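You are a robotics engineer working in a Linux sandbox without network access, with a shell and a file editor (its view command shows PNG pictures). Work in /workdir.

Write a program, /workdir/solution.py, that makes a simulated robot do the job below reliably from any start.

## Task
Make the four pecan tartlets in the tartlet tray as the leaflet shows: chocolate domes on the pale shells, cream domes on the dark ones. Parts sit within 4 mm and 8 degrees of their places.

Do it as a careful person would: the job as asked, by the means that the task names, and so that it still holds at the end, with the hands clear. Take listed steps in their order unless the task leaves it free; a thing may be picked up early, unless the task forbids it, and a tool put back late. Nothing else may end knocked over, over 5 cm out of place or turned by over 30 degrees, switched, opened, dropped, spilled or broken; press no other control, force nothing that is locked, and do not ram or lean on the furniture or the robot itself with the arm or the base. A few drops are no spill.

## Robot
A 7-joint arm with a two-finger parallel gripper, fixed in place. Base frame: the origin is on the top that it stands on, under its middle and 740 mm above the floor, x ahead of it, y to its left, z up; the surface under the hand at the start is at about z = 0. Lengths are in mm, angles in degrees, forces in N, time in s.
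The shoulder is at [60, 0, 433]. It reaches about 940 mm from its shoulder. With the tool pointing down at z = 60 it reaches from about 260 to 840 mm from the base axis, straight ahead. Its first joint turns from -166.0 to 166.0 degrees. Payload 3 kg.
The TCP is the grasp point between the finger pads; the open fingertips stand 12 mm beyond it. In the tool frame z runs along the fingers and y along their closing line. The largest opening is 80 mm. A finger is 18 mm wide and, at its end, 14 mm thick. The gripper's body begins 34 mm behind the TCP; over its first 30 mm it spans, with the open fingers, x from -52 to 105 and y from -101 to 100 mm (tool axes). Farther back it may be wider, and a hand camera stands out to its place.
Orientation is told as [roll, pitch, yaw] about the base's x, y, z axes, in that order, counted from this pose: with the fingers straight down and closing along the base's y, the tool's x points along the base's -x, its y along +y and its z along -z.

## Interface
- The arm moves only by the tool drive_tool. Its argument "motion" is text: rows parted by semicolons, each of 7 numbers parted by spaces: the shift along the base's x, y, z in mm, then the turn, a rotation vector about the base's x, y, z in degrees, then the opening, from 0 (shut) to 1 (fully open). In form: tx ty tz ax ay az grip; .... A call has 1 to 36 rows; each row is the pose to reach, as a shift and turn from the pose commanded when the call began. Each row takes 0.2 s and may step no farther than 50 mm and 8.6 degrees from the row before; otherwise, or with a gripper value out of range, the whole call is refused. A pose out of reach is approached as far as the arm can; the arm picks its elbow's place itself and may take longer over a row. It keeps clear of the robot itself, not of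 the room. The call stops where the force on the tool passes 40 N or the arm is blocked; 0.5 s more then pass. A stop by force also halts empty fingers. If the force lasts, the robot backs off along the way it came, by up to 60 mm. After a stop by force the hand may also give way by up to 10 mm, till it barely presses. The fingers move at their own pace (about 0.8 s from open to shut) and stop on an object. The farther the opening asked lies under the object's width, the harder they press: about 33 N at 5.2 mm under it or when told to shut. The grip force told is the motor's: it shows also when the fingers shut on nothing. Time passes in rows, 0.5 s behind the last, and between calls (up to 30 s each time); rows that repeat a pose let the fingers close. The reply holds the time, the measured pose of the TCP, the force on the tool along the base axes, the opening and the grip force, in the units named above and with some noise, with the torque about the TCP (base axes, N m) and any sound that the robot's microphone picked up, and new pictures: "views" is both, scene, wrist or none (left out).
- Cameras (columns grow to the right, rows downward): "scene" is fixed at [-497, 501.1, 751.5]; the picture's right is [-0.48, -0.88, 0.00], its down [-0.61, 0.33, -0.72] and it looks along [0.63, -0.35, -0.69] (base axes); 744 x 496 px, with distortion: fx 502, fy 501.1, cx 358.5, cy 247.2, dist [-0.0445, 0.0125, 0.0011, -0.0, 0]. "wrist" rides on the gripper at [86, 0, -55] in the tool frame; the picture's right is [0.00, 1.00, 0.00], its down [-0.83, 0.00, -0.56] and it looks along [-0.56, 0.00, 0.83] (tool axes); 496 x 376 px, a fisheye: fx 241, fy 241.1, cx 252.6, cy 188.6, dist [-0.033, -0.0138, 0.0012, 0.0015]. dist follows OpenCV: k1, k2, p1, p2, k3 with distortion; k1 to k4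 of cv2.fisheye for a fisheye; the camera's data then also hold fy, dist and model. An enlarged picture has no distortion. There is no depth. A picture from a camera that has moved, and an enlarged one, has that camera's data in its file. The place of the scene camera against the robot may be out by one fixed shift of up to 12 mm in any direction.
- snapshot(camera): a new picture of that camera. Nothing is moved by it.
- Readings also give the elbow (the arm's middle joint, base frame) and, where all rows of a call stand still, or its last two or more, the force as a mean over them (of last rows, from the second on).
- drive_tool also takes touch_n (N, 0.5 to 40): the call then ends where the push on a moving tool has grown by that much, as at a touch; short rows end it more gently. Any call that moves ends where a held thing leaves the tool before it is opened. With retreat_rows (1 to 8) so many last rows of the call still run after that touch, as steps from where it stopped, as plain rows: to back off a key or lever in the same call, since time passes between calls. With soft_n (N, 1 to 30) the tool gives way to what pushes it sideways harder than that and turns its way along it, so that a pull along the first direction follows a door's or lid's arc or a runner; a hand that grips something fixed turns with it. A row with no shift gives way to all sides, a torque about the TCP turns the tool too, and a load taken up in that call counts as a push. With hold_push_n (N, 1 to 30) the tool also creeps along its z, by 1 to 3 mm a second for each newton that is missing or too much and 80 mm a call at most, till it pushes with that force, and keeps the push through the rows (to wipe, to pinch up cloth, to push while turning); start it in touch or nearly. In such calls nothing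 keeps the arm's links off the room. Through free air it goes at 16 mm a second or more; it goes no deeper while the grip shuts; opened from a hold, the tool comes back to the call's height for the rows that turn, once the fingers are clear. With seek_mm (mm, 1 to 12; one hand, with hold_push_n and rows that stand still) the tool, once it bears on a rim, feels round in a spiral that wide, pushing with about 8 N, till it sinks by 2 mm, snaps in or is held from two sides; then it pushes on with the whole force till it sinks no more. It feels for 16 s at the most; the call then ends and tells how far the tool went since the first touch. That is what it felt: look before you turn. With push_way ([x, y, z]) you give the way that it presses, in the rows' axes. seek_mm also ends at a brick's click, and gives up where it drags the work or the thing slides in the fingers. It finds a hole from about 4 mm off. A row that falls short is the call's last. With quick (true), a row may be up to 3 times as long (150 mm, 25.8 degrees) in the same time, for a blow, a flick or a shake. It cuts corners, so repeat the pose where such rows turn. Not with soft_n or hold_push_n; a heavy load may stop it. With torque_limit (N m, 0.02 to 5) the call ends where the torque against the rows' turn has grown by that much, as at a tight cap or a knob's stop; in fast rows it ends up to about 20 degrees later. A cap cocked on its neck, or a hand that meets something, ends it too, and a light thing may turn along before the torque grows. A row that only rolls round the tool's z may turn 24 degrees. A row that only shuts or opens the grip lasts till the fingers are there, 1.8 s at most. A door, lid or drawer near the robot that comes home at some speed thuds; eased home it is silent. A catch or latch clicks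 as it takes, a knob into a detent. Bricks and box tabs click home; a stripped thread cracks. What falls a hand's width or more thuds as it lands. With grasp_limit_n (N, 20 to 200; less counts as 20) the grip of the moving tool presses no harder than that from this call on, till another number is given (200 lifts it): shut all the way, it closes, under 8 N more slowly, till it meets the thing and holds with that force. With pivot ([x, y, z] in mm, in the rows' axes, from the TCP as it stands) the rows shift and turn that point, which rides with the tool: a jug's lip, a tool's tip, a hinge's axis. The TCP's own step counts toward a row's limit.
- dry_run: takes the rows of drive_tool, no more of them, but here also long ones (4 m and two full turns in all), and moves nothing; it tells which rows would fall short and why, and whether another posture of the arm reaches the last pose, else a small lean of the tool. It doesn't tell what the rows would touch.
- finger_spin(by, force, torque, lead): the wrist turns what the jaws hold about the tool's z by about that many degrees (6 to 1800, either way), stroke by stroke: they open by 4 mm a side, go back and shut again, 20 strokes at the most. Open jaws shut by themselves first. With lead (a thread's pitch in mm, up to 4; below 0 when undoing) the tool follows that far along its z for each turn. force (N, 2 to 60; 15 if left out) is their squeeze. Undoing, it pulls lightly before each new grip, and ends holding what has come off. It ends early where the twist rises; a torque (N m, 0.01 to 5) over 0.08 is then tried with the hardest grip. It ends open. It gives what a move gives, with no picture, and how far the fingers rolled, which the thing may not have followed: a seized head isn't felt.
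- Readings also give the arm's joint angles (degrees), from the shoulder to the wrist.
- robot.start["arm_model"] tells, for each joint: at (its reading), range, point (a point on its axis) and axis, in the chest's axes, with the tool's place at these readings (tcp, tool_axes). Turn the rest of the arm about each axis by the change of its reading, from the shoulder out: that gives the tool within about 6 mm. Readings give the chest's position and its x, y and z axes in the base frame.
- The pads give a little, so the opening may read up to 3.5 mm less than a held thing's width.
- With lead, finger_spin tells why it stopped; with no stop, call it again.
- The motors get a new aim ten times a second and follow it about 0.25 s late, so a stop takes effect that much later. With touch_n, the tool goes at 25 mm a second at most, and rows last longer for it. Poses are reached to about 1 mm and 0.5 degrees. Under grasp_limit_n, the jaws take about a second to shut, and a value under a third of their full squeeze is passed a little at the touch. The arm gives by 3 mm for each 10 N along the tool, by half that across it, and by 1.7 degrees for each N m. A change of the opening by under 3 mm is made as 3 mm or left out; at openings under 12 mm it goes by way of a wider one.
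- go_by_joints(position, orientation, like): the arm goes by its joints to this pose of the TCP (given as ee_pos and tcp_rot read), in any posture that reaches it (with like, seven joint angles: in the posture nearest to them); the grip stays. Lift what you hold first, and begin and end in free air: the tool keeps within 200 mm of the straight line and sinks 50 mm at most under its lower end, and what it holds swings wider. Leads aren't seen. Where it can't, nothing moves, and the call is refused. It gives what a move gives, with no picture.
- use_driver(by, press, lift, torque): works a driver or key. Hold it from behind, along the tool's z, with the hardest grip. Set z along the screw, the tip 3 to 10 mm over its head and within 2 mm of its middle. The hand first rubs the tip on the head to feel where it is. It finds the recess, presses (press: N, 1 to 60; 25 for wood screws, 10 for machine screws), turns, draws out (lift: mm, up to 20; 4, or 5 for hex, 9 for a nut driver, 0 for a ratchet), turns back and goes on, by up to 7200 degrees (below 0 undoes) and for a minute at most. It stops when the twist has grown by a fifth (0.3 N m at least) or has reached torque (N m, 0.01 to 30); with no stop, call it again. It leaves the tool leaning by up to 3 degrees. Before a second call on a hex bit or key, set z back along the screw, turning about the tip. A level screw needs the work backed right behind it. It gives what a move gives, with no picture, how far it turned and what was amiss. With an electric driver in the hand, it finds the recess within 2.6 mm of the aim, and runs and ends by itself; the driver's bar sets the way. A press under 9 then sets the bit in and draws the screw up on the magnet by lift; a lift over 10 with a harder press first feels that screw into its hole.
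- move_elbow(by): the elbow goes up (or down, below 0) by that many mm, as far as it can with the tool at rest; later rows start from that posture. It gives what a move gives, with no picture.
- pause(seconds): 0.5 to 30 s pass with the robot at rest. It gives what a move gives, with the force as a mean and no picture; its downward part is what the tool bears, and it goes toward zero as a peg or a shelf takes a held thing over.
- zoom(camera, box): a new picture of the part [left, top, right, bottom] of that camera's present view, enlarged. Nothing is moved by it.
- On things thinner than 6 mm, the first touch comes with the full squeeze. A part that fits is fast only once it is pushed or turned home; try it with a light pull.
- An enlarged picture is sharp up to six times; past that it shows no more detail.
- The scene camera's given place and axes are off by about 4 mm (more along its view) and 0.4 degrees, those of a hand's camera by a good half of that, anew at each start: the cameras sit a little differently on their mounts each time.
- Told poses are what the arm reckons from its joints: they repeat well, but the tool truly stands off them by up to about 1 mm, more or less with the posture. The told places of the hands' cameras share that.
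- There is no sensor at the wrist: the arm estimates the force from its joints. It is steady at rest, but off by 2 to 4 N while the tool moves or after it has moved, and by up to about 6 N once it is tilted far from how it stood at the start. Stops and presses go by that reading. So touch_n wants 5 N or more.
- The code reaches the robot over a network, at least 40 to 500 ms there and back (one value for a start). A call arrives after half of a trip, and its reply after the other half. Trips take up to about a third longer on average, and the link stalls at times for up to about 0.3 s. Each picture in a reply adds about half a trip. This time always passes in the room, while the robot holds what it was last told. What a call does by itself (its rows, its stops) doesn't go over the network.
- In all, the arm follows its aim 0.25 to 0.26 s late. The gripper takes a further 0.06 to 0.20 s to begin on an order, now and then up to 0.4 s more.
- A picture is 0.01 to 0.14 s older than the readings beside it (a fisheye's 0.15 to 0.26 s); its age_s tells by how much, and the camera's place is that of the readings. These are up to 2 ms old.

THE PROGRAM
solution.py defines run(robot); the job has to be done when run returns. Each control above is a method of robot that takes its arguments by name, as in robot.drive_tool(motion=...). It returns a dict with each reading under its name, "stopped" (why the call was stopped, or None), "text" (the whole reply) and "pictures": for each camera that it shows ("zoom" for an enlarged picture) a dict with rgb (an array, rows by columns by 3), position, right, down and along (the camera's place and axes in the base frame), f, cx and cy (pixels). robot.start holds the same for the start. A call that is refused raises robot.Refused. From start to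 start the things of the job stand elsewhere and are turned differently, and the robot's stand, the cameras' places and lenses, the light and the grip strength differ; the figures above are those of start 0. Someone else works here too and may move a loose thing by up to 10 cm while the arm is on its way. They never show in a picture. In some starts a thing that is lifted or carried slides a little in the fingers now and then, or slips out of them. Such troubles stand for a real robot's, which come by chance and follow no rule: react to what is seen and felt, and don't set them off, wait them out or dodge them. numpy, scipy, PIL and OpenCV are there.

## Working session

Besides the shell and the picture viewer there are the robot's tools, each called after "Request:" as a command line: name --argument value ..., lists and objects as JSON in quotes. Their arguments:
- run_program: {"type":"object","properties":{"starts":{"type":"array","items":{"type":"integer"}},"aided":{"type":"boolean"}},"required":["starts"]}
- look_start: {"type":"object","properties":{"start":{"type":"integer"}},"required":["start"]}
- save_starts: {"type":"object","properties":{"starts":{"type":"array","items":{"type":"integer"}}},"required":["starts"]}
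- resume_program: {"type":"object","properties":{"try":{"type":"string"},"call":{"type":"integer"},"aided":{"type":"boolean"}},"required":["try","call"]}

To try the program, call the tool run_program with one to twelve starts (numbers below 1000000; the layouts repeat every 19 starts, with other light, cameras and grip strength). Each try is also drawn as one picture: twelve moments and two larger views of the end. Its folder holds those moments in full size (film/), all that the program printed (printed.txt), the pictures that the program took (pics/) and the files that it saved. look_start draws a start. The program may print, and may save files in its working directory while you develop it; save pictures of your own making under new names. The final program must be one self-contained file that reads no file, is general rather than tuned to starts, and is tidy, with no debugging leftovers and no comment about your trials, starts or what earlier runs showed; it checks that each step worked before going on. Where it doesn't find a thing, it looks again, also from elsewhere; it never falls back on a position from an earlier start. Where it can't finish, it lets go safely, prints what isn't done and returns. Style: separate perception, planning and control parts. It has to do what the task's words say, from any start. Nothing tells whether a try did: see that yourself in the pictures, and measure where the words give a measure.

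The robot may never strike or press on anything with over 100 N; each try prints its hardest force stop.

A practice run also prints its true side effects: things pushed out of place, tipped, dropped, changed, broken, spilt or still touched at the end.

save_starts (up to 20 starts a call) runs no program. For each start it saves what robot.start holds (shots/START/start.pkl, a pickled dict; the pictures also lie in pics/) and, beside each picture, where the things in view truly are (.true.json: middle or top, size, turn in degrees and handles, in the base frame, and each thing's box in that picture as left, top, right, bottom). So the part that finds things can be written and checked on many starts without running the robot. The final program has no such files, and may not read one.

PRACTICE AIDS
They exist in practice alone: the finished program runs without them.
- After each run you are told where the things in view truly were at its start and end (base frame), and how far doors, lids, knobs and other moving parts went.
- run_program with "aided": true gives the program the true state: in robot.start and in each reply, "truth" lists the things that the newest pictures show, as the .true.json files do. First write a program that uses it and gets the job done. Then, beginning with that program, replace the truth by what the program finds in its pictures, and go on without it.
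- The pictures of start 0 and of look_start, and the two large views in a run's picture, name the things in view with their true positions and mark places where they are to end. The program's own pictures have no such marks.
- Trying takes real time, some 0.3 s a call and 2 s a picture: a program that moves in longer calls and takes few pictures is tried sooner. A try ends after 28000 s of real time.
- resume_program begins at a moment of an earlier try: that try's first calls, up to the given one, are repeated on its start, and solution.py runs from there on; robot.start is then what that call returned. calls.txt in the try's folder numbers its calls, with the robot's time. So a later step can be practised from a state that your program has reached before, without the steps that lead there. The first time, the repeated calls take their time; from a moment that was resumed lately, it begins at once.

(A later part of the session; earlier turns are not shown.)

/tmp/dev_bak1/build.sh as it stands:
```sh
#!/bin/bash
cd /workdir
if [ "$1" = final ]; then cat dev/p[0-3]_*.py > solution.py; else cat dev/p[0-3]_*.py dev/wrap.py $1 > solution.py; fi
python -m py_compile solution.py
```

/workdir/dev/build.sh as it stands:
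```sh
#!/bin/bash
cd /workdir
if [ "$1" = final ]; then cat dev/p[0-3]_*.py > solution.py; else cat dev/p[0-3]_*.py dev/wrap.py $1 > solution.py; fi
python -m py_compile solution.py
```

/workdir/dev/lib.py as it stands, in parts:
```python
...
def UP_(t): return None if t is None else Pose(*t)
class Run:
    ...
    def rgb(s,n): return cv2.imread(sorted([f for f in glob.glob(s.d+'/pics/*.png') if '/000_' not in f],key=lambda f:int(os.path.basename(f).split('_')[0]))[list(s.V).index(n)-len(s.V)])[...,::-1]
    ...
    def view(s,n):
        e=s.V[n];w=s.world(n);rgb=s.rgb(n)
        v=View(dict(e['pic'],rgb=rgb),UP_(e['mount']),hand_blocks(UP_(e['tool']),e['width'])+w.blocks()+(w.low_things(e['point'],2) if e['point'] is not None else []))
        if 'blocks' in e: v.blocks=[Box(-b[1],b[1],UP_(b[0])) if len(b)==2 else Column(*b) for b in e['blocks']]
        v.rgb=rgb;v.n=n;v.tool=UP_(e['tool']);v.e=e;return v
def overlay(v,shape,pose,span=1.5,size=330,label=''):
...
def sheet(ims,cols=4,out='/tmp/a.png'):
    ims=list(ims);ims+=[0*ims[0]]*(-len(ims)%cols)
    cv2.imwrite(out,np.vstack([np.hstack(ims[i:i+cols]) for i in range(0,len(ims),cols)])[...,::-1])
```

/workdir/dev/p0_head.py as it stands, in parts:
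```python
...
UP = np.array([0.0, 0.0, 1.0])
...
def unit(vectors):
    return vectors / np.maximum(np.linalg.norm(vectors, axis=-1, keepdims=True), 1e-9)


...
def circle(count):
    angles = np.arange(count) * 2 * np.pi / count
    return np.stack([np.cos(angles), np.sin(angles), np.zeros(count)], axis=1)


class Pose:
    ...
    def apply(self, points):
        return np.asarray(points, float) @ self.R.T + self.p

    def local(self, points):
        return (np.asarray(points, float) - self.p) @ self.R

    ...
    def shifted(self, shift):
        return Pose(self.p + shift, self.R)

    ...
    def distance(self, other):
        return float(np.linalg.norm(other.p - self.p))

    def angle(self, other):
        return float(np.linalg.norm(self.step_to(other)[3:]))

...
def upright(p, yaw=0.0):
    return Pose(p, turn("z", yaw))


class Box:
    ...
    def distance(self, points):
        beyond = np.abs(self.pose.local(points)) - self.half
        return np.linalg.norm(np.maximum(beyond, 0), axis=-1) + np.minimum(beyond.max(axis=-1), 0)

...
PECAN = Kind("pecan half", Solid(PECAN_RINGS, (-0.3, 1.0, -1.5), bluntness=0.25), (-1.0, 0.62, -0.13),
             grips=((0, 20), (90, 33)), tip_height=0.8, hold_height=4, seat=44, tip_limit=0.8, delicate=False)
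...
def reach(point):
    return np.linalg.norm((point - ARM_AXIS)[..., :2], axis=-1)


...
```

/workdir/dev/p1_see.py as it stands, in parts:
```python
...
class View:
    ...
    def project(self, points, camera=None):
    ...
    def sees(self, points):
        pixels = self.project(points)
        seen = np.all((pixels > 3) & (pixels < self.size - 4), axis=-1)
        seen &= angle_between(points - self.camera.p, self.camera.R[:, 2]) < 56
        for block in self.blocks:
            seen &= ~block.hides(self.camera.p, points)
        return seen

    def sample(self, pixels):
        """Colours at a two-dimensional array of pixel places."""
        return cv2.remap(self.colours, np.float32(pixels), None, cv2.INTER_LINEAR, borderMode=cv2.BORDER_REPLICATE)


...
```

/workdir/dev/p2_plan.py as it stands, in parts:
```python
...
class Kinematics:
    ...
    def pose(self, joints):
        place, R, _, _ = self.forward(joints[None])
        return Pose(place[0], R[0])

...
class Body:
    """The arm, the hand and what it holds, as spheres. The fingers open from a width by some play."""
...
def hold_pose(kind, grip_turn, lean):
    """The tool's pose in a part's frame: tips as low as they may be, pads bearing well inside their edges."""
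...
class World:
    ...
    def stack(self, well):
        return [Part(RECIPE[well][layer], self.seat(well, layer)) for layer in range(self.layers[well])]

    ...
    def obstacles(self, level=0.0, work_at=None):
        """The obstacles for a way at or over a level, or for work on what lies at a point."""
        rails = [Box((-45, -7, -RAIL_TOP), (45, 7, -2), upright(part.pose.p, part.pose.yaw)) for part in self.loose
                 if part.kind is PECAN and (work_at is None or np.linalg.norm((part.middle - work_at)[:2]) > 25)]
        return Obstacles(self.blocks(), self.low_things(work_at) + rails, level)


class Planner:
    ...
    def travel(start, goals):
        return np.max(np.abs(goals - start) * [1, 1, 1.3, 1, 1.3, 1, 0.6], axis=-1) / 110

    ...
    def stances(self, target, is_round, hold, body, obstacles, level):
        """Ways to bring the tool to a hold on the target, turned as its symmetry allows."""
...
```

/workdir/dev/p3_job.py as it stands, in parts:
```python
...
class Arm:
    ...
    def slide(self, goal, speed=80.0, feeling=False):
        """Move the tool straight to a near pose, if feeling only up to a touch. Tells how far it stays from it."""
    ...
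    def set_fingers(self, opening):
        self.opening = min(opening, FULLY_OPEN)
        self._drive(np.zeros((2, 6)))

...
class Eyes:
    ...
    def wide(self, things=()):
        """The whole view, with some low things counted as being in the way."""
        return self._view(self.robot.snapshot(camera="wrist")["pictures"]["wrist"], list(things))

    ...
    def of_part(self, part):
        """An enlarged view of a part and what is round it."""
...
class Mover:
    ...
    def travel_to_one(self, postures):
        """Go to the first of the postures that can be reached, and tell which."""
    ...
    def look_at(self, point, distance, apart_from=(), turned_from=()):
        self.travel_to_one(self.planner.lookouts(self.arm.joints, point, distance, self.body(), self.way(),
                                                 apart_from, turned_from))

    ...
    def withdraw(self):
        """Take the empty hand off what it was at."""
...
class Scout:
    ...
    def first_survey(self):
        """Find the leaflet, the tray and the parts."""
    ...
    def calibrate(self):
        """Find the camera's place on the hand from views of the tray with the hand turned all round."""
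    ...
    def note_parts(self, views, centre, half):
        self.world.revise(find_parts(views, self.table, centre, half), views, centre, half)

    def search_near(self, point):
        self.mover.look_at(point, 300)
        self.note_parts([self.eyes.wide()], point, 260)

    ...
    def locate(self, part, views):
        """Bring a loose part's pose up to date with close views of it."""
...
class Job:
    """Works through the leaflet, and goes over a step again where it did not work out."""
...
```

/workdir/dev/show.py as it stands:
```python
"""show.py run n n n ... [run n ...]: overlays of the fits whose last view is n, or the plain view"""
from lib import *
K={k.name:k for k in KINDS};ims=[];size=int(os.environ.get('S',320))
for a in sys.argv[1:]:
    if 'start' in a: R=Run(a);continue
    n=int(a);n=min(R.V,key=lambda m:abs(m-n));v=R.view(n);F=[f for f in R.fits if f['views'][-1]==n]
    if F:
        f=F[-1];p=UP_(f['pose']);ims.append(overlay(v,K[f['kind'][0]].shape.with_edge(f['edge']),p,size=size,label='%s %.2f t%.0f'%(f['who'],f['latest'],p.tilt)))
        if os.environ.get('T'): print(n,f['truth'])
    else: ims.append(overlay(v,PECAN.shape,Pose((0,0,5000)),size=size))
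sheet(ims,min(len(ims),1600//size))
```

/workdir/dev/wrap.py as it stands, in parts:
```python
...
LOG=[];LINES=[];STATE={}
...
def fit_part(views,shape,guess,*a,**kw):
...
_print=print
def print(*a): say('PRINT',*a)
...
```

```bash
cd /workdir; awk -F'[][]' '$2>=433 && $2<=460 || $2>=548' runs/027_start0/log.txt | cut -c1-175 | grep -v "^\[[0-9]*\] tray" | head -60
```

```text
[435] locate 1 sup 1.00/1.00 at [320.4 -68.3  14.5] tilt 0.8 d 0.8/2.3 err [1.4 0.8 0.5] T 0 dyaw 0.1 
[435] == grasps pecan half [320. -68.  14.] 50 [ 37  37 -29 153 -21  27 -21] lean 42 w 33 cost 4.5
[438] locate 2 sup 1.00/1.00 at [320.1 -68.2  14.5] tilt 0.7 d 0.6/0.7 err [1.  0.8 0.5] T 0 dyaw 0.1 
[440] locate 3 sup 1.00/1.00 at [320.  -68.1  14.4] tilt 1.3 d 0.4/1.3 err [0.9 0.8 0.4] T 0 dyaw 0.1 
[442] GRIP True 29.0>30.4/8.3
[444] watch_load 1 sup 1.00/1.00 at [319.8 -68.4  40.1] tilt 0.8 d 0.8/0.9 err [-0.2  0.7  0.1] T 0 dyaw 0.0 F7.8
[444] seatings [201.7 160.7  44. ] 7 [ 36  26   7 155   0  40   4] cost 0.7
[448] watch_load 1 sup 0.77/0.77 at [201.7 160.3  63.9] tilt 0.1 d 0.9/4.9 err [0.7 0.3 0.9] T 0 dyaw -5.1 F8.3
[458] inspect 1 sup 1.00/1.00 at [201.1 160.8  44.9] tilt 1.2 d 1.1/4.6 err [0.2 1.9 0.9] T 0 dyaw -1.0 off [-0.1  0.3  0.9] yaw 4.5 pecan half (-45, -34) 
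[551] inspect 1 sup 1.00/1.00 at [201.8 160.6  45.1] tilt 0.4 d 1.2/4.9 err [0.8 1.6 1.1] T 0 dyaw -0.5 off [0.3 0.5 1.1] yaw 5.0 pecan half (-45, -34) 
[555] inspect 2 sup 0.99/0.99 at [201.1 160.2  43. ] tilt 2.8 d 1.4/5.9 err [ 0.1  1.4 -1. ] T 0 dyaw -0.1 off [ 0.1 -0.1 -1. ] yaw 5.3 pecan half (-45, -34) 
[555] PRINT a pecan half sits 1.0 mm and 5 degrees off its place
[559] inspect 1 sup 1.00/1.00 at [258.9  91.   44.1] tilt 0.5 d 1.9/1.0 err [0.9 1.  0.1] T 0 dyaw -0.3 off [0.2 1.6 0.1] yaw -0.9 pecan half (45, -34) 
[563] locate 1 sup 0.99/0.99 at [201.4 160.7  45.7] tilt 3.2 d 2.8/0.8 err [0.5 2.  1.7] T 0 dyaw -0.4 
[563] == grasps pecan half [201. 161.  46.] 6 [ 42  26   3 154   0  40   2] lean 42 w 33 cost 4.0
[566] locate 2 sup 0.99/1.00 at [201.3 160.3  45.3] tilt 1.8 d 0.6/1.8 err [0.3 1.5 1.3] T 0 dyaw -0.5 
[568] locate 3 sup 1.00/1.00 at [201.4 160.3  45.2] tilt 1.9 d 0.1/1.9 err [0.2 1.3 1.2] T 0 dyaw -0.5 
[570] GRIP True 29.0>30.4/7.8
[572] watch_load 1 sup 0.86/0.86 at [200.1 159.9  63.7] tilt 16.5 d 1.1/17.5 err [ 0.5 -0.   1.5] T 0 dyaw 4.9 F7.7
[572] seatings [201.4 160.5  44. ] 7 [ 41  24   4 159   0  31  15] cost 0.9
[575] watch_load 1 sup 0.95/0.95 at [200.1 160.8  64.2] tilt 5.5 d 0.4/0.3 err [0.6 0.8 2.2] T 11 dyaw 6.6 F8.3
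[585] inspect 1 sup 1.00/1.00 at [201.4 161.5  44.9] tilt 1.2 d 1.1/6.9 err [0.4 1.6 0.9] T 0 dyaw 0.7 off [-0.5  0.8  0.9] yaw -6.9 pecan half (-45, -34) 
[589] inspect 2 sup 0.99/0.99 at [201.4 161.5  44.9] tilt 0.3 d 1.1/7.1 err [0.4 1.5 0.9] T 0 dyaw 0.3 off [-0.7  0.4  0.9] yaw -7.3 pecan half (-45, -34) 
[589] PRINT a pecan half sits 0.9 mm and 7 degrees off its place
[595] locate 1 sup 1.00/1.00 at [200.2 160.4  45.6] tilt 0.9 d 1.8/0.8 err [-0.7  0.3  1.6] T 0 dyaw 0.4 
[595] == grasps pecan half [200. 160.  46.] 14 [ 27  27  12 155   0  39   8] lean 42 w 33 cost 6.5
[601] locate 2 sup 1.00/1.00 at [200.8 160.6  46.7] tilt 0.6 d 1.3/0.6 err [-0.1  0.7  2.7] T 0 dyaw 0.6 
[603] locate 3 sup 1.00/1.00 at [200.9 160.7  46.5] tilt 0.3 d 0.2/0.3 err [-0.1  0.7  2.5] T 0 dyaw 0.6 
[605] GRIP True 29.0>30.4/6.3
[607] watch_load 1 sup 0.81/0.81 at [200.7 160.2  64.3] tilt 0.3 d 0.3/2.1 err [-0.3  0.2  3.3] T 0 dyaw -1.4 F6.4
[607] seatings [201.5 160.8  44. ] 7 [ 39  27   5 154   0  39   4] cost 0.8
[610] watch_load 1 sup 0.81/0.81 at [201.1 160.5  63.2] tilt 0.7 d 0.3/0.8 err [ 0.  -0.6  3.2] T 0 dyaw -1.6 F6.6
[620] inspect 1 sup 1.00/1.00 at [201.  163.4  44.7] tilt 1.1 d 1.9/1.5 err [0.1 1.5 0.7] T 0 dyaw -0.4 off [-2.1  1.7  0.7] yaw 1.0 pecan half (-45, -34) 
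[624] inspect 1 sup 1.00/1.00 at [271.1 217.   44.4] tilt 0.3 d 0.5/0.6 err [0.1 1.  0.4] T 0 dyaw -0.0 off [-0.1 -0.7  0.4] yaw -0.5 pecan half (-45, 56) 
[628] inspect 1 sup 1.00/1.00 at [328.4 148.4  45.4] tilt 0.4 d 2.2/0.5 off [-1.4  1.2  1.4] yaw 0.1 pecan half (45, 56) 
[632] inspect 1 sup 1.00/1.00 at [201.  163.3  44.6] tilt 0.8 d 2.8/1.3 err [-0.   1.4  0.6] T 0 dyaw -0.4 off [-2.2  1.6  0.6] yaw 1.0 pecan half (-45, -34) 
[636] inspect 1 sup 1.00/1.00 at [258.8  91.   44. ] tilt 0.5 d 1.7/0.9 err [ 0.9  1.  -0. ] T 0 dyaw -0.2 off [ 0.2  1.6 -0. ] yaw -0.8 pecan half (45, -34) 
```

```bash
cd /workdir/dev; S=400 python show.py 027_start0 438 440 444 449 027_start2 452 454 458 480 && echo ok
```

```text
ok
```

View /tmp/a.png

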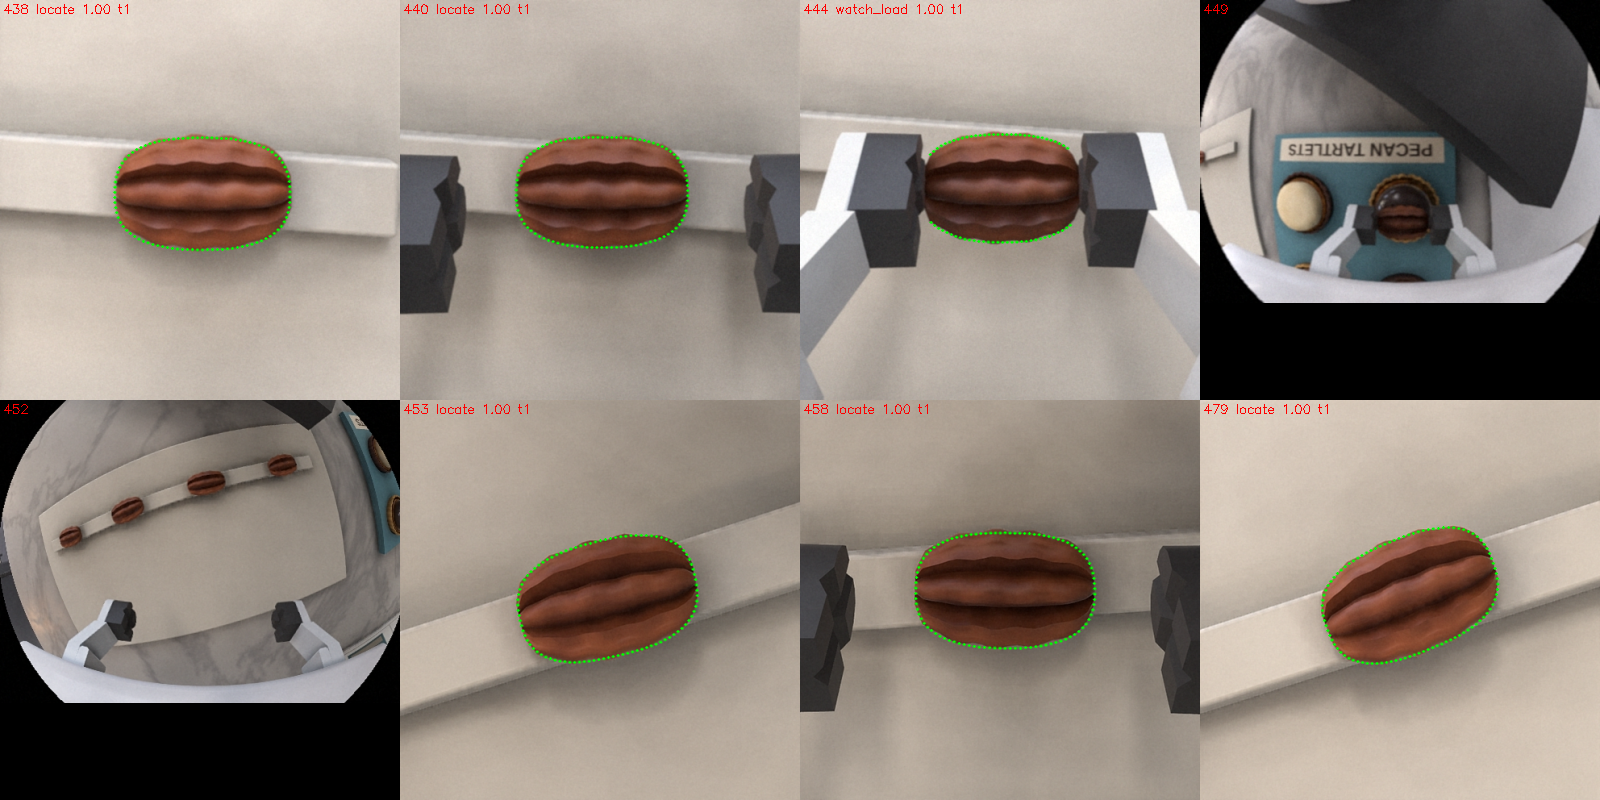

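```bash
cd /workdir/dev; cat > t_ridge.py <<'E'
from lib import *
rows=[];ims=[]
ys=np.arange(-9,9.01,0.5);xs=np.arange(-9,9.1,1.0)
for d in sorted(glob.glob('/workdir/runs/027_*')):
    R=Run(d)
    for f in R.fits:
        if f['kind'][0]!='pecan half' or f['latest']<0.7: continue
        v=R.view(f['views'][-1]);p=UP_(f['pose'])
        P=p.apply(np.stack(np.meshgrid(xs,ys,[8.0]),-1)[:,:,0])
        b=v.sample(v.project(P))[...,0]
        eye=unit(p.local(v.camera.p))
        rows.append((d[-7:],v.n,f['who'],f['latest'],eye,b,v.camera.distance(p),v.sees(P).mean()))
pickle.dump(rows,open('/tmp/ridge.pkl','wb'))
print(len(rows))
rows.sort(key=lambda r:r[4][1])
im=np.hstack([np.repeat((r[5].mean(1)-r[5].mean())[:,None],6,1) for r in rows])
im=np.uint8(np.clip(im*200+128,0,255));cv2.imwrite('/tmp/a.png',cv2.resize(im,None,fx=1,fy=8,interpolation=cv2.INTER_NEAREST))
print([round(r[4][1],2) for r in rows[::20]])
for r in sorted(rows,key=lambda r:np.abs(np.diff(r[5].mean(1)[6:-6])).sum())[:22]: print(r[0],r[1],r[2],round(r[3],2),r[4],round(r[6]),'tv %.2f'%np.abs(np.diff(r[5].mean(1)[6:-6])).sum())
E
python t_ridge.py
```

```text
264
[np.float64(-0.99), np.float64(-0.22), np.float64(-0.16), np.float64(-0.09), np.float64(-0.04), np.float64(-0.01), np.float64(0.0), np.float64(0.01), np.float64(0.02), np.float64(0.09), np.float64(0.15), np.float64(0.17), np.float64(0.22), np.float64(0.56)]
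start20 675 locate 1.0 [-0.   0.6  0.8] 129 tv 0.06
_start5 593 locate 1.0 [ 0.1 -0.   1. ] 182 tv 0.07
start20 673 locate 1.0 [-0.   0.5  0.9] 149 tv 0.07
_start5 599 locate 1.0 [ 0.3 -0.   0.9] 151 tv 0.08
_start5 618 inspect 1.0 [ 0.  -0.1  1. ] 193 tv 0.08
_start5 693 inspect 1.0 [ 0.  -0.1  1. ] 193 tv 0.09
_start5 596 locate 1.0 [ 0.3 -0.   0.9] 150 tv 0.09
_start5 601 locate 1.0 [ 0.4 -0.   0.9] 126 tv 0.13
_start3 534 watch_load 0.89 [ 0.1 -1.   0.1] 106 tv 0.18
_start5 608 watch_load 1.0 [0.5 0.  0.9] 114 tv 0.21
_start5 605 watch_load 1.0 [ 0.5 -0.   0.9] 113 tv 0.23
_start3 531 watch_load 0.88 [ 0.  -1.   0.2] 106 tv 0.30
_start9 542 watch_load 0.86 [ 0.1 -1.   0.2] 102 tv 0.34
_start9 539 watch_load 0.93 [ 0.  -1.   0.2] 102 tv 0.38
_start3 527 locate 1.0 [ 0.  -0.9  0.4] 110 tv 0.44
_start5 583 watch_load 0.7 [-0.8  0.3  0.5] 103 tv 0.75
_start3 525 locate 1.0 [ 0.  -0.9  0.5] 115 tv 0.91
_start9 535 locate 0.98 [ 0.  -0.9  0.4] 105 tv 0.96
_start2 576 watch_load 1.0 [-0.1 -0.8  0.5] 109 tv 0.98
_start9 533 locate 0.99 [ 0.  -0.9  0.4] 106 tv 1.13
_start5 646 watch_load 0.83 [-0.8  0.1  0.5] 104 tv 1.14
_start5 558 watch_load 0.87 [-1.  -0.   0.3] 103 tv 1.14
```

View /tmp/a.png

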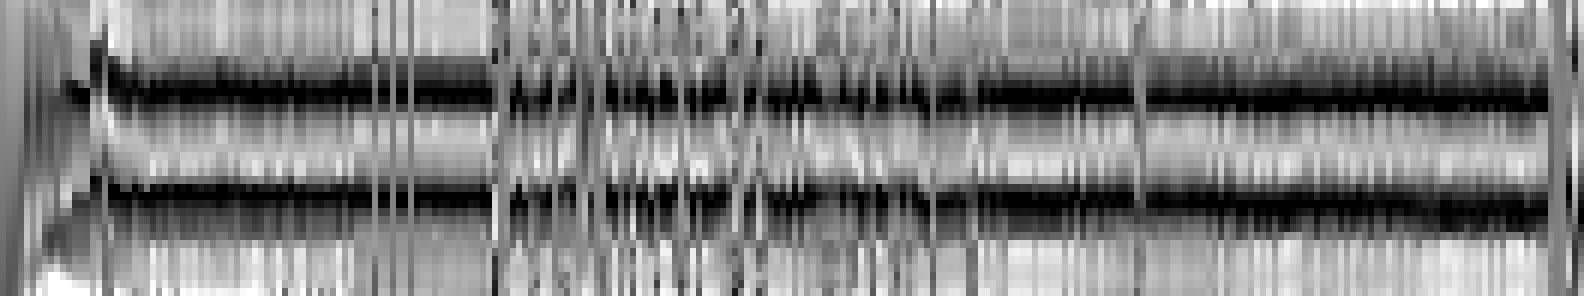

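```bash
cd /workdir; awk -F'[][]' '$2>=433 && $2<=460 || $2>=538 && $2<=548' runs/027_start20/log.txt | cut -c1-175 | grep -v "^\[[0-9]*\] tray" | head -30; awk -F'[][]' '$2>=449 && $2<=463' runs/027_start2/log.txt | cut -c1-175 | grep -v "^\[[0-9]*\] tray"; cd dev;  S=400 python show.py 027_start20 439 441 448 541 544 546 673 675
```

```text
[436] locate 1 sup 1.00/1.00 at [ 153.1 -146.2   14.9] tilt 0.6 d 1.3/3.5 err [ 0.1 -0.2  0.9] T 0 dyaw 0.4 
[436] == grasps pecan half [ 153. -146.   14.] 15 [-36  31 -10 159   0  31  -7] lean 42 w 33 cost 4.8
[439] locate 2 sup 1.00/1.00 at [ 152.8 -146.1   14.4] tilt 0.5 d 0.5/0.5 err [-0.2 -0.1  0.4] T 0 dyaw 0.4 
[441] locate 3 sup 1.00/1.00 at [ 152.8 -146.1   14.6] tilt 0.5 d 0.6/0.5 err [-0.3 -0.2  0.6] T 0 dyaw 0.4 
[443] STOP drive_tool stopped in row 2: the held thing left the tool; the commanded pose is now t [153.7, -146.9, 29.7] [-0.2, -2.1, 1.9] 0.4
[443] GRIP False 29.0>28.3/0.4
[444] PRINT the fingers missed a pecan half
[453] locate 1 sup 1.00/1.00 at [ 102.8 -201.3   15. ] tilt 1.0 d 1.0/1.9 err [ 0.8 -0.4  1. ] T 0 dyaw 0.2 
[453] == grasps pecan half [ 103. -201.   14.] 40 [-43  32 -18 156  -1  32 -14] lean 42 w 33 cost 4.6
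[456] locate 2 sup 1.00/1.00 at [ 102.5 -201.3   14.7] tilt 0.5 d 0.8/0.5 err [ 0.4 -0.3  0.7] T 0 dyaw 0.4 
[458] locate 3 sup 1.00/1.00 at [ 102.4 -201.3   14.6] tilt 0.8 d 0.6/0.8 err [ 0.3 -0.2  0.6] T 0 dyaw 0.4 
[460] GRIP True 29.0>30.4/7.3
[541] locate 1 sup 1.00/1.00 at [ 152.1 -147.1   12.6] tilt 13.8 d 1.5/13.8 err [ 0.9 -0.2 -1.5] T 0 dyaw -0.1 
[541] == grasps pecan half [ 152. -147.   13.] 7 [-19  31 -18 160  -2  32   6] lean 42 w 33 cost 10.6
[544] locate 2 sup 0.81/0.62 at [ 152.5 -146.8   10.9] tilt 14.2 d 1.8/2.7 err [ 1.5  0.  -3.2] T 0 dyaw -0.9 
[546] locate 3 sup 0.75/0.64 at [ 152.6 -146.8   10.9] tilt 14.6 d 0.1/1.0 err [ 1.7 -0.1 -3.3] T 0 dyaw -1.1 
[547] STOP drive_tool stopped in row 4: the force on the tool changed by as much as was asked; th [157.4, -145.1, 37.4] [0.5, -1.7, 1.2] 0.0
[547] PRINT the fingers met something at a pecan half
[449] locate 1 sup 1.00/1.00 at [215.2 -57.5  14.6] tilt 0.6 d 0.8/6.2 err [0.2 0.6 0.6] T 0 dyaw -0.1 
[449] == grasps pecan half [215. -57.  14.] 44 [  6  31 -12 161  -1  29  -9] lean 42 w 33 cost 4.6
[452] locate 2 sup 1.00/1.00 at [215.2 -57.7  14.5] tilt 0.6 d 0.6/0.6 err [0.1 0.3 0.5] T 0 dyaw -0.3 
[454] locate 3 sup 1.00/1.00 at [215.1 -57.9  14.6] tilt 1.2 d 0.6/1.2 err [0.  0.2 0.6] T 0 dyaw -0.3 
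[456] GRIP True 29.0>30.7/6.1
[457] STOP drive_tool stopped in row 5: the held thing left the tool; the commanded pose is now t [216.7, -57.7, 55.9] [1.1, 1.4, -0.7] 0.0
[459] watch_load 1 sup 0.46/0.46 at [214.4 -57.3  40.9] tilt 0.6 d 0.8/21.4 F0.0
[459] seatings [272.9  90.2  44. ] 7 [ 10  27   4 153  19  40   2] cost 0.9
[462] watch_load 1 sup 0.30/0.30 at [275.3  90.5  62.7] tilt 1.1 d 2.1/1.1 F0.0
[462] PRINT a pecan half slipped out of the fingers
```

View /tmp/a.png

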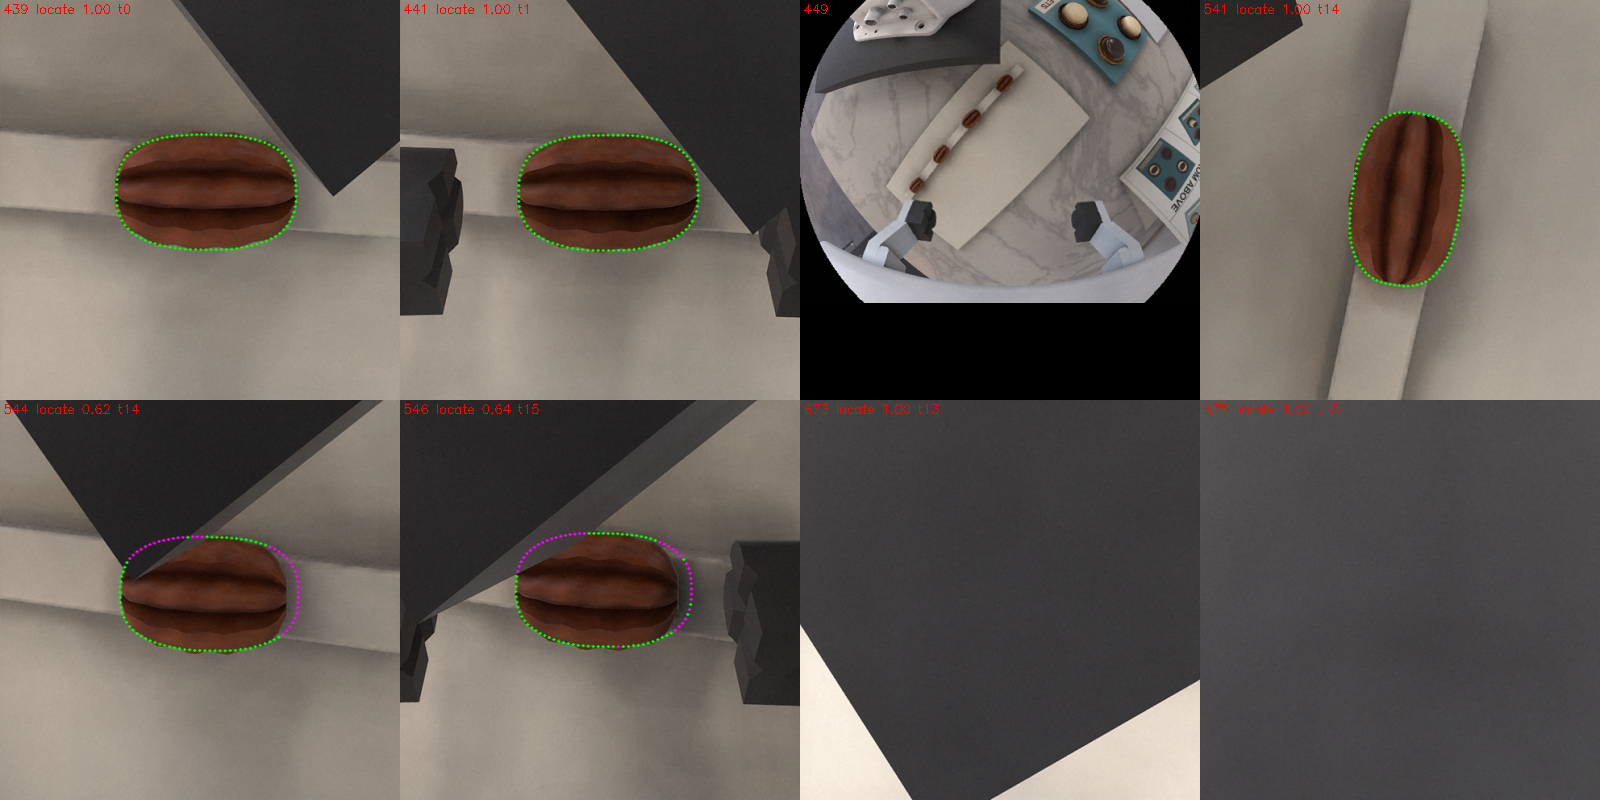

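```bash
cd /workdir; tail -c 1500 runs/027_start20/printed.txt; cd dev; python - <<'E'
from lib import *
R=Run('027_start20')
ims=[]
for n in (436,541,546,556):
    v=R.view(n);h=v.rgb.shape[0];c=v.rgb[h//5:-h//5,h//5:-h//5]
    ims.append(cv2.resize(np.uint8(255*(c/255.)**0.7),(400,400),interpolation=cv2.INTER_CUBIC))
sheet(ims,4)
for e in R.log:
    if e['t']=='call' and 442<=e['n']<=444: print(e['r']['text'][:500])
print([t for t in R.V[546]['truth'] if 'pecan h' in t['name']][:1])
E
```

```text
TRUE 0.5 1.1 0.9 1.2 | 1.3 0.5 0.3 0.4 | 0.5 1.1 0.3 0.6 | - 0.5y0 0.3y0 0.4y0
calls 700 real 490 cpu 52 layers [3, 4, 4, 4] troubles 11
clock: 562.0
ee_pos: [153.6, -147.0, 29.8]
tcp_rot: [0.2, 41.7, -38.3]
wrist_force: [0.2, -2.0, 2.0]
ft_torque: [0.39, -0.03, 0.09]
gripper_width: 46.9
grip_force: 0.0
joint angles: [-37.3, 37.8, -9.1, 157.1, 0.5, 26.9, -8.8]
elbow: [257.1, -167.1, 632.9]
joints allow a turn about the tool's z of: [70.0, -50.0]
chest position: [0.1, -0.1, 432.8]
chest axes: [[1.0, 0.0, 0.0], [0.0, 1.0, 0.0], [0.0, 0.0, 1.0]]
clock: 564.1
ee_pos: [153.7, -146.9, 29.7]
tcp_rot: [0.0, 42.2, -38.5]
wrist_force: [-0.2, -2.1, 1.9]
mean force: [-0.25, -2.1, 1.86]
ft_torque: [0.36, -0.03, 0.06]
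gripper_width: 28.3
grip_force: 0.4
joint angles: [-37.1, 38.0, -9.2, 156.8, 0.5, 27.6, -8.6]
elbow: [257.9, -167.0, 632.0]
joints allow a turn about the tool's z of: [70.0, -50.0]
chest position: [0.1, -0.1, 432.8]
chest axes: [[1.0, 0.0, 0.0], [0.0, 1.0, 0.0], [0.0, 0.0, 1.0]]
stopped in row 2: the held thing left the tool; the com
clock: 565.1
ee_pos: [153.7, -146.9, 29.7]
tcp_rot: [0.0, 42.2, -38.5]
wrist_force: [-0.3, -2.2, 1.8]
mean force: [-0.3, -2.1, 1.8]
ft_torque: [0.36, -0.05, 0.06]
gripper_width: 37.8
grip_force: 0.1
joint angles: [-37.1, 38.0, -9.2, 156.8, 0.5, 27.6, -8.6]
elbow: [257.9, -167.0, 632.0]
joints allow a turn about the tool's z of: [70.0, -50.0]
chest position: [0.1, -0.1, 432.8]
chest axes: [[1.0, 0.0, 0.0], [0.0, 1.0, 0.0], [0.0, 0.0, 1.0]]
[{'name': 'pecan half', 'centre': [152.0, -146.0, 19.0], 'size': [33.0, 20.0, 10.0], 'yaw': -128.0, 'tilt': 0, 'foot_top_z': [14.0, 24.0]}]
```

View /tmp/a.png

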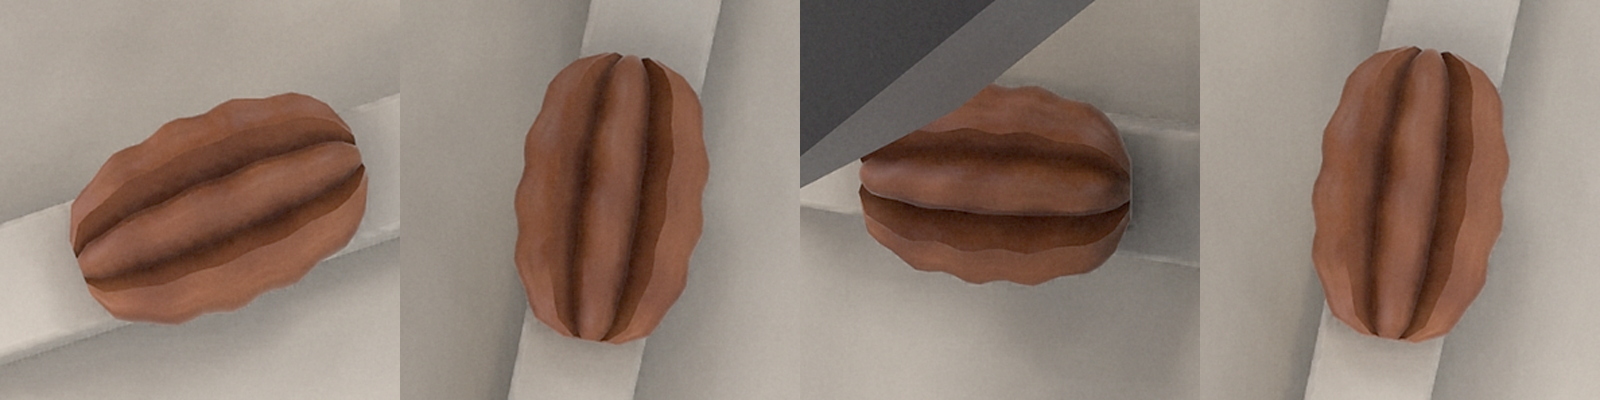

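```bash
cd /workdir; cat > dev/x_len.py <<'E'

def _work(self):
    S,M,A,W,H=self.scout,self.mover,self.arm,self.world,self.handler
    S.first_survey();S.calibrate()
    part=sorted([p for p in W.loose if p.kind is PECAN],key=lambda p:reach(p.middle))[2]
    for k in range(3):
        M.look_at(part.middle,170);S.note_parts([self.eyes.wide()],part.middle,180)
        if part in W.loose: break
        S.search_near(part.middle);part=min([p for p in W.loose if p.kind is PECAN],key=lambda p:p.pose.distance(part.pose))
    S.locate(part,[self.eyes.of_part(part)])
    for lean in (-42,-22,8):
        hold=hold_pose(PECAN,90,lean)
        st=M.planner.stances(part.pose,False,hold,Body(M.kinematics,33,14),W.obstacles(work_at=part.middle),44)
        st.sort(key=lambda s:s.cost+M.planner.travel(A.joints,s.joints))
        g=st[M.travel_to_one([s.joints for s in st])]
        A.set_fingers(47)
        def look():
            f=fit_part([self.eyes.of_part(part)],PECAN.shape,part.pose,3,0.3);part.pose=upright([*f.pose.p[:2],14],f.pose.yaw)
        look();goal=part.pose@g.hold;A.slide(goal.shifted(12*UP));out=[]
        for dz in (1,0,-1,-2,-3,-4):
            A.slide(goal.shifted(dz*UP),speed=20);r=LOG[-1]['r'];out.append('%d:%.1f/%.1f'%(dz,A.pose.p[2]-goal.p[2],r['wrist_force'][2]))
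            if A.pose.p[2]-goal.p[2]-dz>1.5: break
        _print(lean,'touch',*out);out=[]
        A.slide(goal.shifted(12*UP))
        for dx,dz in ((0,0),(0,1),(0,2),(1.5,0),(-1.5,0),(3,0),(-3,0),(0,3)):
            look();goal=part.pose@g.hold;x=unit(goal.R[:,0]*[1,1,0]);p0=part.pose
            A.slide(goal.shifted(dx*x+dz*UP),speed=20)
            A.set_fingers(29);a='%.1f/%.1f'%(A.width,A.squeeze)
            A.set_fingers(25.5);b='%.1f/%.1f'%(A.width,A.squeeze)
            f=fit_part([self.eyes.of_part(part)],PECAN.shape,part.pose,3,6)
            out.append('(%g,%g) %s %s mv %.1f/%.0f'%(dx,dz,a,b,f.pose.distance(p0),f.pose.angle(p0)))
            A.set_fingers(47);A.slide(goal.shifted(12*UP))
        _print(lean,' | '.join(out))
        M.withdraw()
Job.work=_work
E
dev/build.sh dev/x_len.py
```

```text
(no output)
```

Request:
run_program --starts '[0]' --aided true

```text
start 0: the program ran to its end; ended at 347 s after 254 calls; force stops 0; side effects: none; picture: runs/028_start0/film.png
truly, at the start (base frame, mm): tartlet tray middle [256.0, 146.0, 8.0], turned -51.0 degrees; plain tartlet shell middle [-115.0, 433.0, 16.0], turned 69.0 degrees; pecan filling disc middle [60.0, 332.0, 14.0], turned 178.0 degrees; chocolate dome middle [381.0, -283.0, 9.0], turned -136.0 degrees; pecan half middle [319.0, -69.0, 19.0], turned -39.0 degrees; cocoa tartlet shell middle [153.0, 541.0, 10.0], turned 39.0 degrees; pecan filling disc middle [-6.0, 405.0, 14.0], turned 42.0 degrees; bourbon cream dome middle [496.0, 90.0, 9.0], turned -2.0 degrees; pecan half middle [374.0, -120.0, 19.0], turned -47.0 degrees; cocoa tartlet shell middle [227.0, 342.0, 10.0], turned 117.0 degrees; pecan filling disc middle [-169.0, 260.0, 8.0], turned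 96.0 degrees; bourbon cream dome middle [608.0, -165.0, 15.0], turned 64.0 degrees; pecan half middle [429.0, -171.0, 19.0], turned -39.0 degrees; plain tartlet shell middle [89.0, 479.0, 10.0], turned 74.0 degrees; pecan filling disc middle [11.0, 256.0, 14.0], turned 111.0 degrees; chocolate dome middle [449.0, -37.0, 15.0], turned -144.0 degrees
truly, at the end (base frame, mm): tartlet tray middle [256.0, 146.0, 8.0], turned -51.0 degrees; plain tartlet shell middle [-115.0, 433.0, 16.0], turned 69.0 degrees; pecan filling disc middle [60.0, 332.0, 14.0], turned 178.0 degrees; chocolate dome middle [381.0, -283.0, 9.0], turned -136.0 degrees; pecan half middle [320.0, -69.0, 19.0], turned -39.0 degrees; cocoa tartlet shell middle [153.0, 541.0, 10.0], turned 39.0 degrees; pecan filling disc middle [-6.0, 405.0, 14.0], turned 42.0 degrees; bourbon cream dome middle [496.0, 90.0, 9.0], turned -2.0 degrees; pecan half middle [374.0, -120.0, 19.0], turned -47.0 degrees; cocoa tartlet shell middle [227.0, 342.0, 10.0], turned 117.0 degrees; pecan filling disc middle [-169.0, 260.0, 8.0], turned 96.0 degrees; bourbon cream dome middle [608.0, -166.0, 15.0], turned 64.0 degrees; pecan half middle [421.0, -164.0, 19.0], turned -39.0 degrees; plain tartlet shell middle [89.0, 479.0, 10.0], turned 74.0 degrees; pecan filling disc middle [11.0, 256.0, 14.0], turned 111.0 degrees; chocolate dome middle [449.0, -38.0, 15.0], turned -144.0 degrees
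-42 touch 1:0.8/1.4 0:0.8/1.4 -1:-0.6/4.3 -2:-0.7/8.3 -3:-0.7/13.6
-42 (0,0) 30.4/8.5 28.3/16.1 mv 1.4/2 | (0,1) 26.9/26.3 28.0/12.0 mv 1.4/1 | (0,2) 26.9/25.8 27.6/12.5 mv 1.2/2 | (1.5,0) 29.7/3.1 27.6/13.3 mv 1.2/1 | (-1.5,0) 28.7/5.4 27.6/13.6 mv 1.1/2 | (3,0) 29.4/2.5 27.6/13.5 mv 1.2/1 | (-3,0) 29.4/2.0 27.6/14.5 mv 1.0/1 | (0,3) 29.4/3.2 27.6/13.7 mv 1.1/1
-22 touch 1:1.0/1.3 0:0.2/1.2 -1:-0.6/3.8 -2:-0.6/7.7 -3:-0.7/17.0
-22 (0,0) 29.4/3.1 27.6/14.2 mv 1.2/0 | (0,1) 29.7/2.3 27.3/10.9 mv 1.4/0 | (0,2) 26.9/25.5 27.6/12.7 mv 1.5/0 | (1.5,0) 29.7/3.2 27.6/13.6 mv 1.1/1 | (-1.5,0) 26.6/24.6 27.3/12.5 mv 1.3/1 | (3,0) 26.9/25.5 28.0/12.5 mv 1.2/0 | (-3,0) 26.6/24.9 27.3/13.1 mv 1.3/0 | (0,3) 26.9/25.2 27.6/12.6 mv 1.7/0
8 touch 1:0.8/0.7 0:-0.2/0.9 -1:-0.4/2.8 -2:-0.5/6.5 -3:-0.5/12.4
8 (0,0) 29.7/3.2 27.6/13.7 mv 0.9/2 | (0,1) 26.9/26.2 28.0/12.8 mv 1.2/3 | (0,2) 28.7/5.6 27.6/13.9 mv 1.6/4 | (1.5,0) 29.4/3.5 27.6/14.3 mv 1.3/4 | (-1.5,0) 29.7/3.0 27.6/15.7 mv 1.0/4 | (3,0) 29.4/2.8 27.6/13.8 mv 1.4/3 | (-3,0) 29.7/2.4 27.6/15.2 mv 1.7/3 | (0,3) 29.4/2.9 27.6/14.2 mv 0.9/4
TRUE - - - - | - - - - | - - - - | - - - -
calls 254 real 172 cpu 12 layers [0, 0, 0, 0] troubles 0
```

```bash
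cd /workdir/dev; python - <<'E'
from lib import *
R=Run('028_start0')
ims=[]
F=[f for f in R.fits if f['kind'][0]=='pecan half']
print([(f['views'][-1],round(f['support'],2)) for f in F[:8]])
for f in [F[1],F[2],F[3],F[4],F[5],F[6],F[16],F[-2]]:
    v=R.view(f['views'][-1]);p=UP_(f['pose'])
    ims.append(overlay(v,PECAN.shape,p,size=400))
sheet(ims,4)
E
```

```text
[(41, np.float64(1.0)), (45, np.float64(1.0)), (53, np.float64(1.0)), (57, np.float64(1.0)), (60, np.float64(1.0)), (64, np.float64(0.98)), (67, np.float64(0.85)), (71, np.float64(1.0))]
```

View /tmp/a.png

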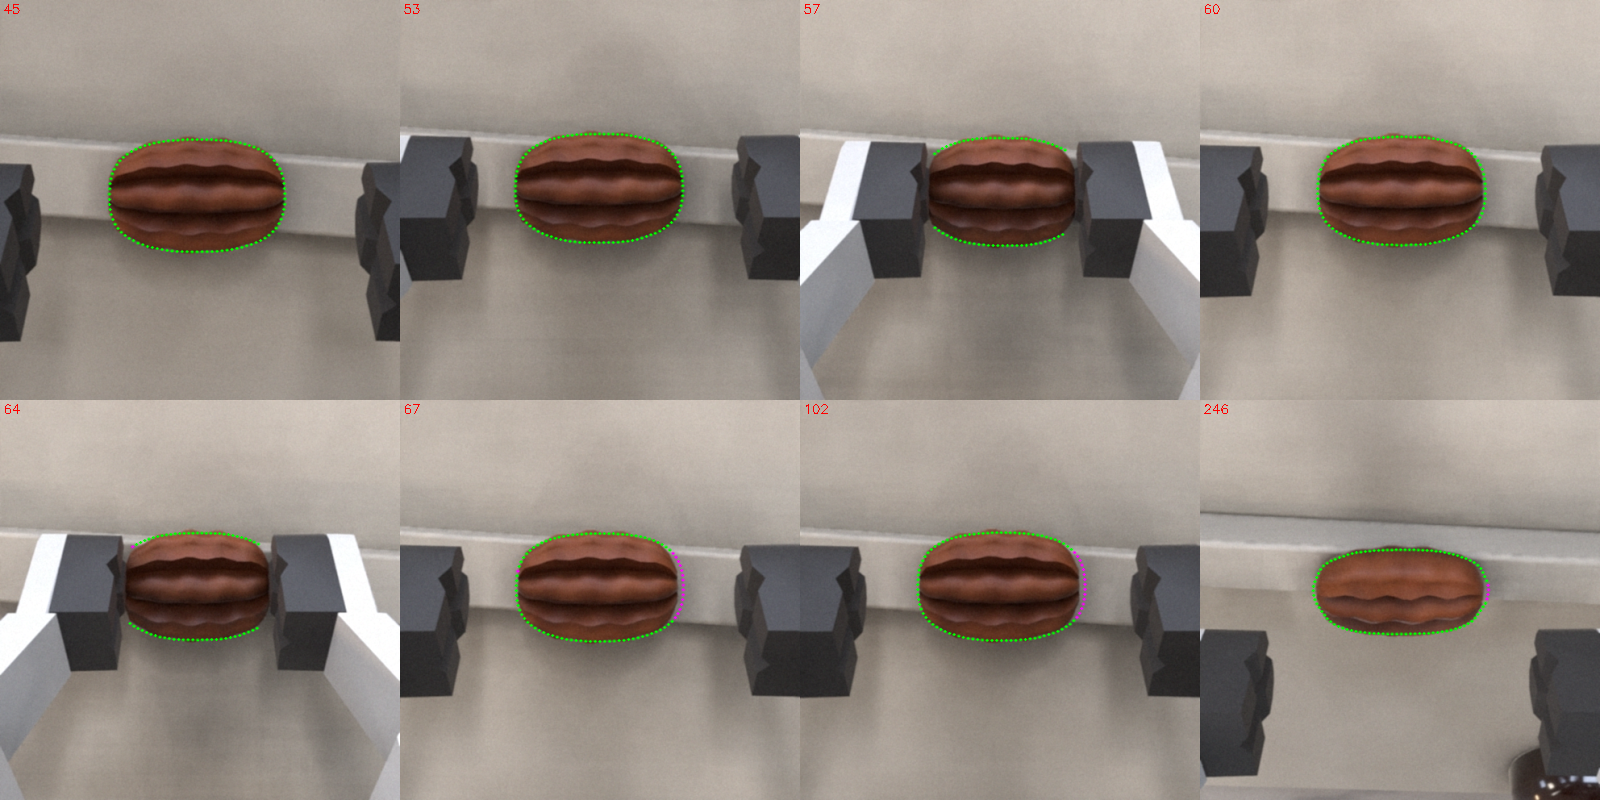

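```bash
cd /workdir; python - <<'E'
import glob,re,collections
D=collections.defaultdict(list)
for f in sorted(glob.glob('runs/027_*/log.txt')):
    k=None
    for l in open(f):
        m=re.search(r'== grasps (.*?) \[',l)
        if m:k=m.group(1)
        if 'GRIP' in l: D[k].append(' '.join(l.split()[3:]))
for k in D:
    if k!='pecan half': print(k,'::',' | '.join(D[k][:14]))
E
```

```text
pale shell :: 56.4>56.0/1.0 55.5>55.6/1.8 | 56.0>56.0/1.2 | 55.9>56.2/1.6 | 56.4>55.9/0.0 55.4>55.5/1.7 | 56.4>56.0/0.8 55.6>55.6/1.6 | 56.0>56.0/1.8 | 56.1>55.9/0.3 55.2>55.5/1.7 | 56.4>56.2/2.1 | 56.4>56.3/0.8 55.6>55.8/1.8 | 56.4>56.4/1.5 | 56.4>56.6/1.2 | 56.4>56.6/0.8 54.9>55.9/3.0 | 56.4>56.4/1.6 | 56.4>56.2/0.7 55.4>55.4/1.9
dark shell :: 56.0>56.3/2.0 | 56.4>56.0/0.2 55.5>55.6/1.9 | 56.4>56.2/0.1 55.5>55.5/1.2 | 56.4>56.2/0.3 55.6>55.9/1.4 | 56.4>56.3/1.5 | 56.4>56.3/1.2 | 56.4>56.2/1.0 55.5>55.7/2.4 | 56.4>56.2/0.2 55.5>55.7/1.7 | 55.9>56.1/2.1 | 56.4>56.4/1.3 | 55.9>56.1/1.5 | 56.4>56.3/0.4 55.7>56.0/1.3 | 56.4>55.9/0.3 55.4>55.4/1.1 53.8>54.6/4.0 | 56.1>56.2/1.6
filling disc :: 46.4>46.5/1.8 | 46.9>46.9/0.5 45.2>45.5/2.6 | 46.9>46.9/1.9 | 46.4>46.5/1.3 | 47.1>47.0/1.7 | 46.4>46.2/1.5 | 46.4>46.6/1.9 | 47.1>47.0/0.9 45.4>45.9/2.7 | 46.4>46.5/1.7 | 46.4>46.5/2.0 | 46.4>46.5/2.3 | 46.4>46.5/1.5 | 47.0>46.7/0.2 45.2>45.6/2.9 | 47.0>46.7/0.5 45.2>45.8/3.4
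chocolate dome :: 38.0>40.6/16.7 | 38.0>40.2/17.3 | 38.0>41.1/10.0 | 38.0>40.7/9.3 | 38.0>40.2/18.1 | 38.0>40.6/19.5 | 38.0>40.5/11.4 | 38.0>40.7/14.9 | 38.0>40.7/15.0 | 38.0>40.8/11.1 | 38.0>40.6/12.9 | 38.0>40.7/12.2 | 38.0>40.3/12.3 | 38.0>40.6/12.2
cream dome :: 41.4>41.3/1.5 | 41.4>41.6/1.4 | 41.3>41.4/1.4 | 41.2>41.1/1.1 40.5>40.7/2.1 | 41.4>41.3/2.0 | 41.4>41.3/2.0 | 41.4>41.4/1.4 | 41.0>41.0/1.4 | 41.2>41.1/1.2 | 41.4>41.3/1.1 40.7>41.0/2.3 | 41.2>41.2/0.9 40.6>40.9/1.5 | 41.3>41.4/1.3 | 41.4>41.3/1.0 40.7>41.1/2.0 | 41.4>41.1/0.9 40.6>40.8/2.1
```

```bash
cd /workdir/dev; cat > t_plate.py <<'E'
from lib import *
from scipy.optimize import least_squares
R=Run('027_start20')
ims=[]
for n in (439,441,541,544,546,556,659,671):
    n=min(R.V,key=lambda m:abs(m-n));v=R.view(n);k=400/v.rgb.shape[1];im=cv2.resize(np.uint8(255*(v.rgb/255.)**0.6),None,fx=k,fy=k).copy()
    for z,c in ((70,(255,0,0)),(100,(0,255,0))):
        for a,b in (((145,-130),(145,-60)),((145,-130),(75,-130))):
            P=np.linspace((*a,z),(*b,z),71);ok=v.camera.local(P)[:,2]>5
            for i,p in enumerate(v.project(P)):
                if ok[i] and np.abs(p).max()<5000: cv2.circle(im,tuple(np.int32((p+.5)*k)),3 if i%5==0 else 1,c,-1)
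    cv2.putText(im,str(n),(3,13),0,0.5,(255,255,0),1);out=np.zeros((400,400,3),np.uint8);out[:im.shape[0],:im.shape[1]]=im[:400,:400];ims.append(out);print(n,v.camera.p)
sheet(ims,4)
E
python t_plate.py
```

```text
439 [ 133.9 -131.4  154.3]
441 [ 133.9 -130.6  141.5]
541 [ 137.  -174.6  183.9]
544 [ 149.9 -112.4  160.7]
546 [ 151.1 -110.8  135.4]
556 [ 134.5 -176.3  180.1]
658 [ 157.4 -124.1  143.1]
669 [ 207.1 -232.1  149.5]
```

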